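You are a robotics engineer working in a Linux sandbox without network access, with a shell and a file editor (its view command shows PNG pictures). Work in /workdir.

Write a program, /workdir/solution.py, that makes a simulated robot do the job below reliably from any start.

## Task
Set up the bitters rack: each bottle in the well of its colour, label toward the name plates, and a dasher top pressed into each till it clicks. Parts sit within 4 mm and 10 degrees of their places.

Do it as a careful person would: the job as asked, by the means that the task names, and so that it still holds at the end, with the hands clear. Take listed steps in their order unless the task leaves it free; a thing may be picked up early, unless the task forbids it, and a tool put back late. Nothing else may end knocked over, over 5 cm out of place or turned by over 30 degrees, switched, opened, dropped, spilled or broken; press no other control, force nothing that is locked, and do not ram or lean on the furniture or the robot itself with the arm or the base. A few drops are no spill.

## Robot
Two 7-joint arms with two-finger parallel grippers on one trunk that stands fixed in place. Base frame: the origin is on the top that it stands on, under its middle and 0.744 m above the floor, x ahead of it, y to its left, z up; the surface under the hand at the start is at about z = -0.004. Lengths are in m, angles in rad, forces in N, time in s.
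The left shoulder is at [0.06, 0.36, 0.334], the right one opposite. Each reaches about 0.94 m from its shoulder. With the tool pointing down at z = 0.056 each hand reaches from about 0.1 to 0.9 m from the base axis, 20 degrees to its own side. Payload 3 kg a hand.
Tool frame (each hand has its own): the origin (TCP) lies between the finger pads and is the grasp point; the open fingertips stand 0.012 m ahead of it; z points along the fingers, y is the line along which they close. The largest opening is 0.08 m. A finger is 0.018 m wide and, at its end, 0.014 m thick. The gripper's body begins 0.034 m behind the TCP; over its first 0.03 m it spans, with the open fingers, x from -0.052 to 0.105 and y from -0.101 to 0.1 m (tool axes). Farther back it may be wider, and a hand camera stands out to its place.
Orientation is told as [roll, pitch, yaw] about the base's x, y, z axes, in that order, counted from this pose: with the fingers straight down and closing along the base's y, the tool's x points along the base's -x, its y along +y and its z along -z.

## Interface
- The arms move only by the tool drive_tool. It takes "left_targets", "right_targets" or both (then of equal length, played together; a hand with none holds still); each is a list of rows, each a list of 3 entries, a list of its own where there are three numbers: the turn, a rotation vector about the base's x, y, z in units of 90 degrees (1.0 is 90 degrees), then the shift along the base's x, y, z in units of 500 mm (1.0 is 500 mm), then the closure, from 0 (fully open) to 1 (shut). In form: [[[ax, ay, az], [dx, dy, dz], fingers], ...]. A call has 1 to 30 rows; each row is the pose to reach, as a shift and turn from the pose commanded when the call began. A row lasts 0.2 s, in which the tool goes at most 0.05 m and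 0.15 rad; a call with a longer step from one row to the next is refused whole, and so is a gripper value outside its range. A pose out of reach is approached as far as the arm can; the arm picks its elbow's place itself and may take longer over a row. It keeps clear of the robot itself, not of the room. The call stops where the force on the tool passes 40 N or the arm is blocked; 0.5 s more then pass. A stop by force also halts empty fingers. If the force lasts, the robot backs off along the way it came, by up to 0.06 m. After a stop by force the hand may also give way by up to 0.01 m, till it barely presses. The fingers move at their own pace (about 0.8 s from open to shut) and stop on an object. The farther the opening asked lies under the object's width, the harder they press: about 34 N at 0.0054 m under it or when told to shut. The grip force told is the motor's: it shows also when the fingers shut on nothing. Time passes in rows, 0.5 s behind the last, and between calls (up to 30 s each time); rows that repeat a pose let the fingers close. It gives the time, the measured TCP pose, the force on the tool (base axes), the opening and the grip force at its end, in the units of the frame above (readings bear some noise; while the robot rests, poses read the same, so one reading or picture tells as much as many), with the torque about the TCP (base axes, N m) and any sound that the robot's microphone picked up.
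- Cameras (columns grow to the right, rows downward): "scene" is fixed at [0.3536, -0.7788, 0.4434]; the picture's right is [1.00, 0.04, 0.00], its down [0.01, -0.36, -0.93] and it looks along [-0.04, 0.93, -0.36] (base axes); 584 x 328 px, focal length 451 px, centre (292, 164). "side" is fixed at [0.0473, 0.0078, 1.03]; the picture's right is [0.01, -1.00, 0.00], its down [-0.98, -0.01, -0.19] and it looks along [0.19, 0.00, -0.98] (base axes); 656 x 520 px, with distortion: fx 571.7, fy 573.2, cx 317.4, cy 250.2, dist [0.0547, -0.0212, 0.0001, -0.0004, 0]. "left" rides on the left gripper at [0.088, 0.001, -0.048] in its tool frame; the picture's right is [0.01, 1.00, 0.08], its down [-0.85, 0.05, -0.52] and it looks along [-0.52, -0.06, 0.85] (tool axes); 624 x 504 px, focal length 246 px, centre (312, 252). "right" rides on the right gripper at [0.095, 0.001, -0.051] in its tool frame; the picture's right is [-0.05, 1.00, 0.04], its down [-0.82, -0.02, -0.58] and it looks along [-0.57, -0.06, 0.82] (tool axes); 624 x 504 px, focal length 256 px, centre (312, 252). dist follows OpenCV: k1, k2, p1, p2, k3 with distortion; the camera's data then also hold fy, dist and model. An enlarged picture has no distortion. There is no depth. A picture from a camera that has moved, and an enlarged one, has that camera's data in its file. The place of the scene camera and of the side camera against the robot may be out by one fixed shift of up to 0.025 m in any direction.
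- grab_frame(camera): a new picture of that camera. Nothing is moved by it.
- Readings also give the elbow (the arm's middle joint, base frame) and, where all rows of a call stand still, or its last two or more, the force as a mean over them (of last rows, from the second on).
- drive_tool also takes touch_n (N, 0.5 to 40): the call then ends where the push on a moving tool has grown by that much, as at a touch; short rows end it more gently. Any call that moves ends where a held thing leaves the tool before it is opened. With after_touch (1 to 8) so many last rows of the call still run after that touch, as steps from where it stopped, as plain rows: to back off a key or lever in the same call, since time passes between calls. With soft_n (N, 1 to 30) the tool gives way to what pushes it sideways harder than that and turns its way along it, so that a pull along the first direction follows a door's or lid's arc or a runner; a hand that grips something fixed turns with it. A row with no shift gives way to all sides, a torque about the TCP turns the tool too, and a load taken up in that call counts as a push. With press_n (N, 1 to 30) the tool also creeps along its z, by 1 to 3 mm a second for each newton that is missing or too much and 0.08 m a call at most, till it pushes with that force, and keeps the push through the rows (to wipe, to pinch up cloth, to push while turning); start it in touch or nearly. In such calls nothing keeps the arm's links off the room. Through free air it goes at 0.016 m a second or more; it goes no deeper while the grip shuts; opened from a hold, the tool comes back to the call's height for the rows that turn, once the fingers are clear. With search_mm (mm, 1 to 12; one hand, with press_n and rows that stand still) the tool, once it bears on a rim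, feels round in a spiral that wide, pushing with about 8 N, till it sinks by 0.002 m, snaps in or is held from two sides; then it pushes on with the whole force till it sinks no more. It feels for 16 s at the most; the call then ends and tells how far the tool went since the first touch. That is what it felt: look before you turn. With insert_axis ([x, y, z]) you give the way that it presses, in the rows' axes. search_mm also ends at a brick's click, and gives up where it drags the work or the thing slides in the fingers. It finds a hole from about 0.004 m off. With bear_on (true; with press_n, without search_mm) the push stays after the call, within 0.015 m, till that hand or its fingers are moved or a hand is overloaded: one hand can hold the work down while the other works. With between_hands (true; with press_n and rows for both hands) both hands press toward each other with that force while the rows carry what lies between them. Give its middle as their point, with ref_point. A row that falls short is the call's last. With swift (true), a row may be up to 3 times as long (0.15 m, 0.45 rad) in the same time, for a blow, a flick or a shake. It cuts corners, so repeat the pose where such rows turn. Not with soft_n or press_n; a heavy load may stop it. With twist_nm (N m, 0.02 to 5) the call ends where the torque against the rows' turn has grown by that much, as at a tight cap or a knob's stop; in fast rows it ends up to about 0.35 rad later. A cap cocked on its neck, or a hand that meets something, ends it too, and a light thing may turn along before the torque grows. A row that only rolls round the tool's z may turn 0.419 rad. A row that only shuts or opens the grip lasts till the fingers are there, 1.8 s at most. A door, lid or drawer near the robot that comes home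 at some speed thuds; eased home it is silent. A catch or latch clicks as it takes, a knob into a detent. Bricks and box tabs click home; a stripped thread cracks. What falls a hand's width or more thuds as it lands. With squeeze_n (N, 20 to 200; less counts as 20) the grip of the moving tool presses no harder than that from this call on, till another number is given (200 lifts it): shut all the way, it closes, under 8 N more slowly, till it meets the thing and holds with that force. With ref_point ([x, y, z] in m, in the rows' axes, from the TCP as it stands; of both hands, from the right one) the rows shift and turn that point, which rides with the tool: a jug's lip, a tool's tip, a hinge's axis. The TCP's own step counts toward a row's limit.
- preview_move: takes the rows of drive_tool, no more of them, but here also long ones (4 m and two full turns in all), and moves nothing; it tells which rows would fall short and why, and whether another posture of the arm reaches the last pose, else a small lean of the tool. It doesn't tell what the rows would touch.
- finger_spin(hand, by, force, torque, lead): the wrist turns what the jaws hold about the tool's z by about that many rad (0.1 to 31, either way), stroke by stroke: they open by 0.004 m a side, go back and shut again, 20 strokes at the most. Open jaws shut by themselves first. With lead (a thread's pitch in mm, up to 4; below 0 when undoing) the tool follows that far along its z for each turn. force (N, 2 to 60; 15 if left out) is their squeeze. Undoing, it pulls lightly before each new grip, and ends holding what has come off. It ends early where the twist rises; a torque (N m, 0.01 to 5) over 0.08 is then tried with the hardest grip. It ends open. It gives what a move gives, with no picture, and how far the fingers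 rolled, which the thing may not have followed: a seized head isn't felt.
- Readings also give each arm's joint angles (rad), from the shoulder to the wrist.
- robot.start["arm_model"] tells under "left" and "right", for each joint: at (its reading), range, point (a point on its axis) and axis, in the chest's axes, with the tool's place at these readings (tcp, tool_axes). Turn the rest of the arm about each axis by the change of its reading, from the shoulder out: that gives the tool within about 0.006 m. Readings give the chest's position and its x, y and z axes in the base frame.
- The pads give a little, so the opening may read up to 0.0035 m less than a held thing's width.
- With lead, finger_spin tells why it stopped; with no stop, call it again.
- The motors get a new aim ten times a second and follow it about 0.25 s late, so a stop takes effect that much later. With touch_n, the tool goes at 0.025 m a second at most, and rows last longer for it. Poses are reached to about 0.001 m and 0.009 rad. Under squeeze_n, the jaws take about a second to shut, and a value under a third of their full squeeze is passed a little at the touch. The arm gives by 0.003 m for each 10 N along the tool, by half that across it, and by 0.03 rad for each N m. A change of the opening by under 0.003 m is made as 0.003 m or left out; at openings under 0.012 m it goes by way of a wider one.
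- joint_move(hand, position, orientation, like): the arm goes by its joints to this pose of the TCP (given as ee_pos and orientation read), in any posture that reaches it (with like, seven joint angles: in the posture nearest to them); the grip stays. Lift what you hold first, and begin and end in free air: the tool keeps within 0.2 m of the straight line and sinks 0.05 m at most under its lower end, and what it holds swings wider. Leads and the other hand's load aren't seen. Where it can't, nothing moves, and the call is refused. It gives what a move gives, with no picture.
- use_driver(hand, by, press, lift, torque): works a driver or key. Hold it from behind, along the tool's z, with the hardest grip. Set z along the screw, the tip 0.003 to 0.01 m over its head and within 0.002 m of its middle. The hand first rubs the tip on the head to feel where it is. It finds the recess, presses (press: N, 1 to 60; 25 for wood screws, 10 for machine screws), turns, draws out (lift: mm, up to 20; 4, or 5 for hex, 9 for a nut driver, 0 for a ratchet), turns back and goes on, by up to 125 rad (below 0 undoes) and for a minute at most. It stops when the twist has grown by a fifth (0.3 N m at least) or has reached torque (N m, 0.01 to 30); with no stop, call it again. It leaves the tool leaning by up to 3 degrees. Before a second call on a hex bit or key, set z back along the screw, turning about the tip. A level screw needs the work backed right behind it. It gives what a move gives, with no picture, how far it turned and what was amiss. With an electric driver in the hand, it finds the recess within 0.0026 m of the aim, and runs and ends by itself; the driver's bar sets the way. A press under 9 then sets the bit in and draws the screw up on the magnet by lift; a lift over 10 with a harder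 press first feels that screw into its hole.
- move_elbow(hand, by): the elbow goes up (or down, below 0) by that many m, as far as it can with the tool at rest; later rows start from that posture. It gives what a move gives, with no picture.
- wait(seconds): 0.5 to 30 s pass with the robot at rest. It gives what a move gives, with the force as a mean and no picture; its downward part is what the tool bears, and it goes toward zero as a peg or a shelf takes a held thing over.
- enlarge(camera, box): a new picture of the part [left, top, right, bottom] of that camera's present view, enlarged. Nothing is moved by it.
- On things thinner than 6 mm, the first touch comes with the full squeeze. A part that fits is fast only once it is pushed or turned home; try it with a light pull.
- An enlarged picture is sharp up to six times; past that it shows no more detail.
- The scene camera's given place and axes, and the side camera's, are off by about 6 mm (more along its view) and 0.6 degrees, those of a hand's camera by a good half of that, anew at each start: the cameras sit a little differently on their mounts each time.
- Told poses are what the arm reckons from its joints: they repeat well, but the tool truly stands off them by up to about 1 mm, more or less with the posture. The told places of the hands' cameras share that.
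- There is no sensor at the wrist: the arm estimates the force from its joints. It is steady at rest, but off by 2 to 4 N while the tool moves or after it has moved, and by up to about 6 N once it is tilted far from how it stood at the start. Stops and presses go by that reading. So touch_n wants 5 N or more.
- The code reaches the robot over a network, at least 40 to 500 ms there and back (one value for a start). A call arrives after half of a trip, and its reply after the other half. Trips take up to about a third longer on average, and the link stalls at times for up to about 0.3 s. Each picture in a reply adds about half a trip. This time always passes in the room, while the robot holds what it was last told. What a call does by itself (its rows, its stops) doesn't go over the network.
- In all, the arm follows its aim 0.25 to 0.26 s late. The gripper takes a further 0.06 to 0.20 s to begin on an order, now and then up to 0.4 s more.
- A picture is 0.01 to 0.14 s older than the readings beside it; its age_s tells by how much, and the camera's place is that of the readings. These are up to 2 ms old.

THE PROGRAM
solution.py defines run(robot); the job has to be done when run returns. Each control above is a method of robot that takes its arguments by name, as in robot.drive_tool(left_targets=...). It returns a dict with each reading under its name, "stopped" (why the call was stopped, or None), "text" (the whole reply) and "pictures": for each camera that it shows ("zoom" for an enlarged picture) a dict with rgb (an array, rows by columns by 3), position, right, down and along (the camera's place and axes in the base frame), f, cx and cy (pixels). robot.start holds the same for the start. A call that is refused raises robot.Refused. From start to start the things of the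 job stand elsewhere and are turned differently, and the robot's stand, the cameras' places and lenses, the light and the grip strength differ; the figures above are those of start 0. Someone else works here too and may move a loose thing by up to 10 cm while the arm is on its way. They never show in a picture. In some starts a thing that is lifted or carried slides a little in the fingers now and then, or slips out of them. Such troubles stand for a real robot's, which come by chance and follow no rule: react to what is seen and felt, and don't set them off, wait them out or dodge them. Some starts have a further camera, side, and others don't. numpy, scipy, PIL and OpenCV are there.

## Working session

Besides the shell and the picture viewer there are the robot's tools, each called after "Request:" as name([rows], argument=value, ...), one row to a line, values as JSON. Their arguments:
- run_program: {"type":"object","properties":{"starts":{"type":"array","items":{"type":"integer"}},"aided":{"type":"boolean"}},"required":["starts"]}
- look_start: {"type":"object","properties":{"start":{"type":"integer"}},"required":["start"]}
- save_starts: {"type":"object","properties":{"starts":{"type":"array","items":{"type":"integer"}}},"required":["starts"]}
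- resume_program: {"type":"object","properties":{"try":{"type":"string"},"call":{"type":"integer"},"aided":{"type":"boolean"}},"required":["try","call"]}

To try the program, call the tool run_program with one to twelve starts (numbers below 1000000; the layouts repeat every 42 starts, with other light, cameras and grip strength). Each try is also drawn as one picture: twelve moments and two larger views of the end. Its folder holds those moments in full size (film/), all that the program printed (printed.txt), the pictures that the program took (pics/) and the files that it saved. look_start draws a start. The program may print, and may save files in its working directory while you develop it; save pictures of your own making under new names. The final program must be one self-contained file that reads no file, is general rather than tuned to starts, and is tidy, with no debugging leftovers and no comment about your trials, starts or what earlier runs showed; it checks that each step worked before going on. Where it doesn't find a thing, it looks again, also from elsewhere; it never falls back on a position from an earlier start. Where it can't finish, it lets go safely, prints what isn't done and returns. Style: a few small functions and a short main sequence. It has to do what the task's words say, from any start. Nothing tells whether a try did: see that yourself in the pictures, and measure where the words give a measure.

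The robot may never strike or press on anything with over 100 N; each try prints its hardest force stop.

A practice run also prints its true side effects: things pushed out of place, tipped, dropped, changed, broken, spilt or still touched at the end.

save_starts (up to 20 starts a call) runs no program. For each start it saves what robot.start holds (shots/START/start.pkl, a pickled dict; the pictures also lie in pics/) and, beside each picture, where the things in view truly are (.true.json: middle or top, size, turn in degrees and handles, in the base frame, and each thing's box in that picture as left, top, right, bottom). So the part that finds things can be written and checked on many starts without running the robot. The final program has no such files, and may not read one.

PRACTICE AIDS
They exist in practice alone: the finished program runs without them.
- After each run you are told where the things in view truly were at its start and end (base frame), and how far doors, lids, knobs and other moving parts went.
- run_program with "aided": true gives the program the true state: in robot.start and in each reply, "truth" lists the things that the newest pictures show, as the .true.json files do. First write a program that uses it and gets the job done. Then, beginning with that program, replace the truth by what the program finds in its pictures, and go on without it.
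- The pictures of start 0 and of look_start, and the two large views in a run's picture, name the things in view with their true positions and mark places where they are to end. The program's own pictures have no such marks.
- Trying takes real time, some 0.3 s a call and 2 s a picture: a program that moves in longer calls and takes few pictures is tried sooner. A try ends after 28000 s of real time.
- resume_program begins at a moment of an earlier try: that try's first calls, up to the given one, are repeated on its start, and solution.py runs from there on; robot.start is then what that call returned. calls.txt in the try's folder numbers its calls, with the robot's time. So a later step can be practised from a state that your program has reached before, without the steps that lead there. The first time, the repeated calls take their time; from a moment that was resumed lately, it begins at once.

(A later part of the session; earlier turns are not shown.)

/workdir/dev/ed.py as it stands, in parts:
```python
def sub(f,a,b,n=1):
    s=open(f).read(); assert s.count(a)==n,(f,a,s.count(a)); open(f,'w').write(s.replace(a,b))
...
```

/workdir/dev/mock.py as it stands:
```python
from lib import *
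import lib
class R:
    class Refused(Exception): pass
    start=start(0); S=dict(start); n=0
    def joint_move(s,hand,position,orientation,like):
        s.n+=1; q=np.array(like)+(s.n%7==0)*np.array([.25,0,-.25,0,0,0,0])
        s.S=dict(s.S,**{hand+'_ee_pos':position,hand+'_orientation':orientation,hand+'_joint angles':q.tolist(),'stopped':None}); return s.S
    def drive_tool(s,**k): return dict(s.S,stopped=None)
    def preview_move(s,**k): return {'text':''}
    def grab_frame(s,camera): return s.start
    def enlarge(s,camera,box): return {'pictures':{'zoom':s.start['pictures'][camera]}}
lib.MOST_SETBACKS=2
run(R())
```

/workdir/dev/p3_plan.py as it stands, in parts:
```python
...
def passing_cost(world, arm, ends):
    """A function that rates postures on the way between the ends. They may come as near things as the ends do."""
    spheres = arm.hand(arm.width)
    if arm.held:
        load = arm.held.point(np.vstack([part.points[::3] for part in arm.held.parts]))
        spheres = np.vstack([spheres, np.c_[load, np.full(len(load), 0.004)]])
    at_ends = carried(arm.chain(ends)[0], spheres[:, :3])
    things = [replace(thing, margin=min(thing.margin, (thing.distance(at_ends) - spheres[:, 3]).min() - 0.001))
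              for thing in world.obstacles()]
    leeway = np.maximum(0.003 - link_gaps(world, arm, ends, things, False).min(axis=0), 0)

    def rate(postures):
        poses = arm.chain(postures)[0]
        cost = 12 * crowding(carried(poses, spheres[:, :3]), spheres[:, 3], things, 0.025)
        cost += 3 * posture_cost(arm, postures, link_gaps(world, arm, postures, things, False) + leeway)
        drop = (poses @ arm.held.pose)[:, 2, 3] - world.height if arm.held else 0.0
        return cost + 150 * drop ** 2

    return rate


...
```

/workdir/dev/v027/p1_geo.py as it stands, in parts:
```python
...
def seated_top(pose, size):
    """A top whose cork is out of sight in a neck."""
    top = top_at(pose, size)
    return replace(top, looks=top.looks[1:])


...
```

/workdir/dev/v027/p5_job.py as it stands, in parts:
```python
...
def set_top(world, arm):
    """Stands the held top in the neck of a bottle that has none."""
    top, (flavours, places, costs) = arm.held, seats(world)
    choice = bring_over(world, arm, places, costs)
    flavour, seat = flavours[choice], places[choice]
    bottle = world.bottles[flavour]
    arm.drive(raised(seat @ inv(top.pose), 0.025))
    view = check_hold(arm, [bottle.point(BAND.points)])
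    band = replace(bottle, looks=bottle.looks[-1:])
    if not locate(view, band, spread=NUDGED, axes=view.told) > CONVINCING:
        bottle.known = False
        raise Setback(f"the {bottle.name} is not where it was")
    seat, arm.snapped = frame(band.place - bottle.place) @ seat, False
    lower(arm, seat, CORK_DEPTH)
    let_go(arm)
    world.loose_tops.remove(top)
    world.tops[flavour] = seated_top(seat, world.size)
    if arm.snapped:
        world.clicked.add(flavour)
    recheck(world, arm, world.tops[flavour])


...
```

```bash
cd /workdir/dev; cat p4_see.py debug.py; cat ev.sh
```

```text
# ---------------------------------------------------------------- searching the table

# Where the left hand's camera looks from and at; the right one's are mirrored.
LOOKOUTS = (((0.2, 0.12, 0.42), (0.12, 0.08, 0)),
            ((0.44, 0.17, 0.46), (0.42, 0.18, 0)),
            ((0.36, 0.42, 0.52), (0.3, 0.3, 0)))
CELL = 0.004
CELLS = np.stack(np.meshgrid(np.arange(-0.2, 0.9, CELL), np.arange(-0.8, 0.8, CELL), 0, indexing="ij"), -1)[:, :, 0]
AHEAD = (abs(CELLS[..., :2] - [0.33, 0]) < [0.3, 0.55]).all(axis=2)


def balance(view):
    """Takes the light's colour and strength out of a wide view, going by the table, and hides the robot in it."""
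    view.hide([view.hand, ROBOT])
    pixels = view.project(CELLS[AHEAD][::7])
    columns, rows = np.int32(pixels[np.isfinite(view.sample(pixels[None])[0, :, 0])]).T
    gain = np.divide(TABLE_TOP, np.median(view.rgb[rows, columns], axis=0))
    view.tones = tones(cv2.GaussianBlur(view.rgb * gain, (0, 0), 0.6))
    return view.hide([view.hand, ROBOT])


def likeness(seen, colour, tolerance=0.14):
    """From 1 where the tones are those of the colour, in light or shade, down to 0."""
    shade = np.maximum(abs(seen[..., 2] - tones(colour)[2]) - 0.35, 0)
    return np.nan_to_num(np.exp(-(unlike(seen, colour) / tolerance) ** 2 - (shade / 0.35) ** 2))


def evidence(world, views, height, *colours):
    """For each cell, the views that show one of the colours at that height, less those that show bare table there."""
    total = 0
    for view in views:
        seen = view.sample(view.project(CELLS + UP * (world.height + height * world.size)))
        bare = likeness(seen, TABLE_TOP, 0.1)
        total += np.max([likeness(seen, colour) for colour in colours], axis=0) - 0.7 * bare if colours else bare
    return total


def best_match(world, clues, turns=(0,), allowed=True):
    """The score and pose on the table that best lay each clue's points (x, y) on its map."""
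    best, allowed = (-np.inf, None), allowed & (AHEAD if world.table_pose is None else world.on_table(CELLS, 0.02))
    for turn in turns:
        score = 0
        for chart, points in clues:
            shifts = np.int32((points * world.size @ spin(UP, turn)[:2, :2].T / CELL).round())
            score = score + sum(np.roll(chart, -shift, (0, 1)) for shift in shifts) / len(shifts)
        cell = np.unravel_index(np.where(allowed, score, -np.inf).argmax(), allowed.shape)
        if score[cell] > best[0]:
            best = score[cell], frame(CELLS[cell] + UP * world.height) @ spin(UP, turn)
    return best


def match_flavours(samples, colours):
    """The flavour whose colour each sample of tones has, with none given twice."""
    matches = [[likeness(seen, colour, 0.25).sum() for colour in colours.values()] for seen in samples]
    _, order = linear_sum_assignment(np.reshape(matches, (len(samples), len(colours))), maximize=True)
    return [list(colours)[k] for k in order]


def tones_at(views, points):
    return np.array([view.sample(view.project(points)[None]) for view in views])


def explained(views, thing):
    """Hides a thing that has been found, so that it is not taken for another."""
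    for view in views:
        view.hide([thing], 0.005)
    return thing


def find_table(world, views):
    def rim(half):
        return np.r_[grid(np.linspace(-0.75, 0.75, 7), (-1, 1)), grid((-1, 1), np.linspace(-0.95, 0.95, 12))] * half

    bare = np.minimum(evidence(world, views, 0), 1)
    return best_match(world, [(bare, rim(TABLE_HALF - 0.012)), (-bare, rim(TABLE_HALF + 0.012))], range(-20, 21))[1]


def find_rack(world, views):
    """The rack, and the flavours of its name plates from end to end."""
    plates = np.array([part.points.mean(axis=0) + grid((-0.018, 0, 0.018), (-0.006, 0.006), [0]) for part in PLATES])
    clues = [(evidence(world, views, 0.038, *INKS.values()), plates.reshape(-1, 3)[:, :2]),
             (evidence(world, views, 0.038, DARK_WOOD), grid(np.linspace(-0.165, 0.165, 10), (-0.012, 0.04)))]
    score, pose = best_match(world, clues, range(0, 360, 3))
    if score < 1.5:
        raise Setback("the rack is not in sight")
    flavours = match_flavours([tones_at(views, plate) for plate in carried(pose, plates * world.size)], INKS)
    looks = [Look(part, INKS[flavour], shine=0.9) for part, flavour in zip(PLATES, flavours)]
    return Thing("rack", RACK, pose, world.size, looks=looks), flavours


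def find_leaflet(world, views):
    across = np.linspace(-0.2, 0.2, 9)
    clues = [(evidence(world, views, height, PAPER), grid(across, [height * 0.625])) for height in (0.007, 0.12, 0.25)]
    clues += [(evidence(world, views, 0), grid(across, [-0.01])),
              (evidence(world, views, 0.03), grid((-0.235, 0.235), [0.02]))]
    _, pose = best_match(world, clues, range(-140, -39, 2), CELLS[..., 0] > 0.3)
    return Thing("leaflet", LEAFLET, pose, 1.03, 0.012)


def find_block(world, views):
    along, bare, options = np.linspace(-0.097, 0.097, 12), evidence(world, views, 0), []
    for shape, height, half in ((BLOCK, 0.016, 0.015), (BLOCK_ON_EDGE, 0.042, 0.004)):
        clues = [(evidence(world, views, height, PALE_WOOD), grid(along, (-half, half))),
                 (0.3 * bare, grid(along[::2], (-0.05, 0.05)))]
        options.append((*best_match(world, clues, range(0, 180, 3)), shape))
    _, pose, shape = max(options, key=lambda option: option[0])
    return Thing("block", shape, pose, world.size, 0.005)


def bottle_poses(world, views, liquids):
    """Poses that the plainest bottle may have, the likeliest first: standing, or lying on a face or an edge."""
    charts = [evidence(world, views, height, *np.multiply(liquids, light))
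              for height, light in ((0.025, 0.75), (0.05, 0.85), (0.072, 1))]
    core, inner = grid((-0.012, 0, 0.012), (-0.012, 0, 0.012)), world.on_table(CELLS, 0.06)
    standing, foot = best_match(world, [(chart / 3, core) for chart in charts], allowed=inner)
    fallen, middle = best_match(world, [(charts[0] / 1.2, core * [2.2, 1])], range(0, 180, 10), inner)
    if max(standing, fallen) < 0.7:
        return []
    poses = [foot @ spin(UP, turn) for turn in (0, 30, 60)]
    poses += [middle @ spin(UP, turn) @ lying(np.array([-0.036, 0, height]) * world.size, 0) @ spin(UP, roll)
              for turn in (-20, 20, 160, 200, 180, 0) for height, roll in ((0.02, 0), (0.0253, 45))]
    poses = poses if standing > fallen else poses[::-1]
    return [pose for pose in poses if norm((pose - poses[0])[:2] @ [0, 0, 0.036, 1]) < 0.05]


def find_bottles(world, views):
    """The bottles that are not racked yet, by flavour. One that is nowhere on the table may be in its well."""
    liquids, found, samples = {flavour: LIQUIDS[flavour] for flavour in world.unracked}, [], []
    while len(found) < len(liquids) and (poses := bottle_poses(world, views, list(liquids.values()))):
        bottle = Thing("bottle", BOTTLE, poses[0], world.size)
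        samples.append(tones_at(views, bottle.point(grid((-0.01, 0, 0.01), (-0.01, 0, 0.01), (0.025, 0.045, 0.065)))))
        explained(views, bottle)
        found.append(poses)
    poses = {flavour: [world.well(flavour)] for flavour in liquids} | dict(zip(match_flavours(samples, liquids), found))
    return {flavour: replace(bottle_at(flavour, pose, world.size), margin=0.012, guesses=others)
            for flavour, (pose, *others) in poses.items()}


def find_tops(world, views):
    """Small brass things with no brass around them. A top rests on its collar, or on that and its cork."""
    ring = 0.03 * np.array([spin(UP, turn)[:2, 0] for turn in range(0, 360, 45)])
    brass = evidence(world, views, COLLAR_RADIUS, BRASS)
    clues = [(brass, grid((-0.004, 0, 0.004), (-0.004, 0, 0.004))), (-2 * np.maximum(brass, 0), ring)]
    tops, allowed = [], True
    while len(tops) < 8:
        score, pose = best_match(world, clues, allowed=allowed)
        if score < 0.4:
            break
        poses = [lying(pose[:3, 3] + UP * height * world.size, heading) @ spin(Y, lift)
                 for height, lift in ((COLLAR_RADIUS, 0), (0.013, 28)) for heading in np.arange(8) * np.pi / 4]
        tops.append(replace(top_at(poses[0], world.size), guesses=poses[1:]))
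        allowed &= norm(CELLS - pose[:3, 3], axis=2) > 0.028
    return tops


def chart_table(world, views):
    """Finds all things roughly in the wide views."""
    views = [balance(view) for view in views]
    if not world.rack:
        world.table_pose = find_table(world, views)
    rack, flavours = find_rack(world, views)
    if not world.rack or not world.rack.same_place(rack):
        world.rack, world.flavours = rack, flavours
    world.follow_rack()
    for thing in (world.rack, *world.tops.values(), *map(world.bottles.get, world.racked)):
        explained(views, thing)
    world.fixtures = [explained(views, find_leaflet(world, views)), explained(views, find_block(world, views)),
                      walls_at(world.table_pose)]
    world.bottles.update(find_bottles(world, views))
    world.loose_tops = find_tops(world, views)


def survey(world):
    """Looks over the whole table with both hands; after each setback, from elsewhere."""
    views = []
    for arm, (eye, target) in product(world.arms, np.array(LOOKOUTS)):
        eyes = eye + RNG.uniform(-1, 1, (6, 3)) * np.minimum(0.04 * world.setbacks, [0.14, 0.14, 0.04])
        goals = np.array([lookout(arm, each * [1, arm.side, 1], target * [1, arm.side, 1], Y) for each in eyes])
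        travel(world, arm, best_posture(world, [arm], goals, goals)[1])
        views.append(wide_view(arm))
    chart_table(world, views)
    if not world.arms[0].mount_error.any():
        widen_rests(world)
        close = [rack_view(world, arm, *angles) for arm in world.arms[::-1] for angles in RACK_ANGLES]
        wide = [balance(view) for view in views]
        calibrate(world, [view.hide(world.bottles.values(), 0.008) for view in close + wide])
        chart_table(world, views)


# ---------------------------------------------------------------- looking closely

RACK_ANGLES = (180, 5, 0), (90, 33, 80), (-90, 33, -80), (180, 42, -150)


def rack_view(world, arm, azimuth, lean, heading):
    """A view of the name plates from about that side, with the camera turned about so."""
    target, swerves = world.rack.point([0, -0.02, 0.038]), np.array([-50, -25, 0, 25, 50])
    eyes = dome(target, 0.29, arm.side * azimuth + swerves, [lean, lean / 2])
    costs = grid(abs(swerves) / 40, [0, 1.5]).sum(axis=1)
    aim_camera(world, [arm], world.rack, target, eyes, costs, arm.side * heading)
    return view_of(world, arm, world.rack)


def look_at(world, thing, lean, costs=0.0):
    """A view of the thing from the best of twelve sides."""
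    eyes = dome(thing.middle, 0.27, range(0, 360, 30), [lean, lean / 2 + 12])
    costs = np.repeat(costs + RNG.uniform(0, 1, 12), 2) + [0, 1.5] * 12
    return view_of(world, aim_camera(world, world.arms, thing, thing.middle, eyes, costs), thing)


def examine(world, thing, costs=0.0):
    """Measures a thing from close by, if need be from two sides; returns the view. What is not there is forgotten."""
    for lean in (42, 25) if thing.upright else (5, 20):
        view = look_at(world, thing, lean, costs)
        if locate(view, thing, thing.guesses, NUDGED if thing in world.tops.values() else ON_TABLE) > CONVINCING + 0.1:
            thing.known, thing.guesses, thing.margin = True, (), Thing.margin
            return view
    false_alarm = thing.parts is TOP and thing.guesses
    world.forget(thing)
    if not false_alarm:
        raise Setback(f"the {thing.name} is not where it seemed to be")


def find_label(world, bottle, weights=(1, 1, 1, 1)):
    """Looks at the bottle's faces till its label is seen, and turns its pose to match; tells whether it was."""
    sides, weights = dome(0, 1, range(0, 360, 30), [90]), np.array(weights, float)
    for _ in range(np.count_nonzero(weights) + 1):
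        faces = np.array([-(bottle.pose @ spin(UP, turn))[:3, 1] for turn in range(0, 360, 90)])
        gains = 20 * np.clip(sides @ faces.T - 0.35, 0, 0.35) @ weights
        inks = label_ink(examine(world, bottle, -gains * bottle.known), bottle)
        if not bottle.upright:
            break
        if np.nan_to_num(inks).max() > 0.1:
            bottle.pose = bottle.pose @ spin(UP, 90 * np.nanargmax(inks))
            return True
        weights[np.isfinite(inks)] = 0
    return False


def recheck(world, arm, thing):
    """Measures the thing from where the hand is, if it can be seen from there. What lies may have rolled."""
    if locate(view_of(world, arm, thing), thing, spread=NUDGED if thing.upright else ON_TABLE) <= CONVINCING:
        thing.known = False
        raise Setback(f"the {thing.name} is not where it was")


def check_hold(arm, others=()):
    """Measures how the upright held thing sits in the fingers; returns the view, which shows the other points too."""
    firm, slipped, across = arm.load(), arm.load(), arm.pose[:3, 1]
    view = close_view(arm, np.vstack([firm.extent(), *others]))
    view.hide([view.hand] * (firm.parts is BOTTLE), 0)
    axes = pose_with(arm.pose[:3, 3], np.cross(across, firm.pose[:3, 2]), across, firm.pose[:3, 2])
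    slips = [axes @ spin(axis, turn) @ inv(axes) @ firm.pose for axis in (Y, UP) for turn in (-11, 11)]
    scores = np.array([locate(view, firm, (), HELD, axes), locate(view, slipped, slips, SLIPPED, axes)])
    # A lean hardly shows from overhead, so there it takes better proof.
    overhead = (view.told - arm.pose)[2, 3] > 0.82 * norm(arm.mount[:3, 3])
    scores[1] -= 0.23 if overhead and slipped.pose[2, 2] < np.cos(0.055) else 0.11
    if not scores.max() > CONVINCING:
        raise Setback(f"the {firm.name} is askew in the fingers")
    arm.held.pose = inv(arm.pose) @ (firm, slipped)[scores.argmax()].pose
    return view




import pickle,time,sys,builtins
LOG=[];EV=[];_run=run;W=[None]
def note(*a): EV.append(f'[{SPY.n}] '+' '.join(map(str,a)))
def print(*a): note(*a); builtins.print(f'[{SPY.n}]',*a)
class Spy:
    def __init__(s,r): s.r=r; s.start=r.start; s.Refused=r.Refused; s.S=dict(r.start); s.n=0
    def __getattr__(s,n):
        def call(**k):
            if s.n>1100: raise SystemExit
            try: r=getattr(s.r,n)(**k)
            except s.r.Refused as e:
                note('REFUSED',n,e,np.round(k.get('like',0),2),s.S.get(k.get('hand','')+'_joint angles')); raise
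            s.n+=1
            if r['pictures']:
                h=k['camera']; f=sys._getframe(1); st=[]; th=None
                while f: st.append(f.f_code.co_name); th=th or f.f_locals.get('load') or f.f_locals.get('thing'); f=f.f_back
                kind=th.name.split()[-1] if th else ''
                tag='calib' if 'rack_view' in st else 'survey' if 'survey' in st else 'held_'+kind if 'check_hold' in st else ('re_' if 'fetch' in st else 'press_' if 'press_top' in st else 'put_')+kind if 'recheck' in st else kind
                LOG.append(dict(tag=tag,arm=h,truth=r.get('truth'),call=s.n,reading={a:b for a,b in s.S.items() if a.startswith(h)},guess=th and th.pose,name=th and th.name,fits=[]))
            elif n!='preview_move':
                s.S.update(r); h=k.get('hand') or ('left' if 'left_targets' in k else 'right')
                ex={a[-20:]:b for a,b in r.items() if not a.startswith(('stopped','text','time','truth','pictures','chest','left_','right_','left joints','right joints','stops so'))}
                st=r['stopped'][:90] if r['stopped'] and 'as much as was asked' not in r['stopped'] else ''
                if r['stopped'] and not st and 'fetch' in [sys._getframe(i).f_code.co_name for i in range(1,5)]: st='TOUCH '+r['stopped'][:20]+str((len(k[h+'_targets']),r[h+'_ee_pos'],r[h+'_contact_force']))
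                if n=='joint_move' and abs(np.array(k['like'])-r[h+'_joint angles']).max()>.3: ex['posture']=(np.round(k['like'],2).tolist(),r[h+'_joint angles'])
                if ex or st: note('!',n,h,st,ex)
            return r
        return call
def _wrap(name,fmt,pre=lambda a:None):
    f=globals()[name]
    def g(*a,**k):
        p=pre(a); r=f(*a,**k); t=fmt(a,r,p)
        if t: note(name,t)
        return r
    globals()[name]=g
_wrap('fetch',lambda a,r,p:f'{a[1].thing.name[:6]} {r.name[0]} c{a[1].cost:.1f} w{r.width*1000:.1f} tilt {np.degrees(np.arccos(-r.pose[2,2])):.0f}',lambda a:note('plan',a[1].thing.name,a[1].thing.place.round(3),a[1].arm.name,a[1].posture.round(2)))
_wrap('lower',lambda a,r,p:((a[0].load().place-a[1][:3,3])*1000).round(1).tolist())
_wrap('press_top',lambda a,r,p:a[1])
SC=[]
_wrap('best_match',lambda a,r,p:SC.append(round(float(r[0]),1)))
_wrap('chart_table',lambda a,r,p:f'{SC} tops {len(a[0].loose_tops)}',lambda a:SC.clear())
_wrap('calibrate',lambda a,r,p:[(x.mount_error*1000).ravel().round(1).tolist() for x in a[0].arms]+[a[0].rack.place.round(4),round(a[0].size,4)])
def _fit(a,r,p):
    LOG[-1]['fits'].append((a[1].name,p,a[1].pose,r))
    return f"{LOG[-1]['tag']} {a[1].name} {r:.2f} {((a[1].pose-p)[:3,3]*1000).round(1)} {np.degrees(turn_between(p,a[1].pose)).round(1)}"
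_wrap('locate',_fit,lambda a:a[1].pose)
_glide=Arm.glide
def _g(s,p):
    _glide(s,p); d=abs(s.joints-p).max(); e=norm(s.chain(p[None])[0][0,:3,3]-s.pose[:3,3])
    if d>.4 or e>.005: note('glide off',round(d,2),round(e,3),p.round(2),s.joints.round(2))
Arm.glide=_g
def run(robot):
    global SPY
    SPY=Spy(robot); t=time.time(); np.set_printoptions(suppress=True,linewidth=200)
    try: _run(SPY)
    finally:
        pickle.dump(LOG,open('log.pkl','wb')); open('events.txt','w').write('\n'.join(EV)+'\n'); print('real %.0f cpu %.0f'%(time.time()-t,time.process_time()))
awk -F'[][]' -v a=$3 -v b=$4 '$2>=a && $2<=b' /workdir/runs/0$1_start$2/events.txt | grep -v "${5:-chart_table\|locate top top}" | cut -c1-210
```

```bash
cd /workdir/dev; python3 - <<'E'
from ed import *
sub('p5_job.py',"    world.tops[flavour] = seated_top(seat, world.size)\n","    world.tops[flavour] = replace(seated_top(seat, world.size), known=True)\n",1)
sub('p3_plan.py','''    """A function that rates postures on the way between the ends. They may come as near things as the ends do."""''','''    """A function that rates postures between the ends: loads are kept low, and things no nearer than at the ends."""''',1)
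E
sh build.sh debug.py; OMP_NUM_THREADS=1 timeout 550 python3 mock.py 2>&1 | tail -15; awk 'length>120' p*.py | head
```

```text
Setback: the lavender bottle is not where it seemed to be.
Setback: the cherry bottle is not where it seemed to be.
Not done: the orange bottle is not in its well.
Not done: the orange bottle has no top clicked in.
Not done: the celery bottle is not in its well.
Not done: the celery bottle has no top clicked in.
Not done: the cherry bottle is not in its well.
Not done: the cherry bottle has no top clicked in.
Not done: the lemon bottle is not in its well.
Not done: the lemon bottle has no top clicked in.
Not done: the lavender bottle is not in its well.
Not done: the lavender bottle has no top clicked in.
            T=[replace(w.rack,pose=P) if n=='rack' else top_at(P,w.size) if n=='top' else bottle_at(n.split()[0],P,w.size) for n,_,P,_ in l['fits']]
            ims.append(draw(mkview(w,l),T,False)); lab.append(f"{r[1]}:{l['call']} {l['tag']} "+' '.join('%.2f'%f[3] for f in l['fits']))
    print(s,len(T),[ (t['tilt']) for t in T], [t['size'][0] for t in T if t['name']=='bitters rack'], T[0]['foot_top_z'][0], [t['foot_top_z'][0] for t in T if 'bottle' in t['name']])
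        cv2.fillPoly(im,[np.array(pts)],col.get(t['name'].split()[0],(0,0,0) if t['name']=='dasher top' else (170,150,130)))
        t=robot.preview_move(**{arm.name+'_targets':rows})['text']; m=re.search(r'\(row (\d+): (.*?); short by ([\d.]+)',t)
        print('plate y',[(y,pv(A,lambda z:frame([.13,y,z])@spin(UP,90)@R,[.06,.03,.02,.015,.01,.005,0,-.01])) for y in (-.28,-.26,-.255,-.25,-.245,-.24,-.235,-.23)])
        print('plate x',[(x,pv(A,lambda z:frame([x,-.28,z])@spin(UP,90)@R,[.06,.03,.02,.015,.01,.005,0,-.01])) for x in (.15,.16,.165,.17,.175,.18,.19)])
            print('base',az,[(z,pv(A,lambda r:frame([.06,-.36,z])@spin(UP,az)@frame(X*r)@R,np.arange(.16,.02,-.01))) for z in (.025,.05,.08,.12,.16,.2,.25)])
            print('post',az,[(z,pv(A,lambda r:frame([0,0,z])@spin(UP,az)@frame(X*r)@R,np.arange(.14,-.04,-.01))) for z in (.0,.02,.04,.06,.08,.1,.12,.14,.17,.2)])
            print('hand',turn,[(z,pv(A,lambda r:frame([r,0,z])@R,np.arange(.2,-.04,-.01))) for z in (.0,.02,.04,.06,.08,.1,.12,.14,.17,.2)])
```

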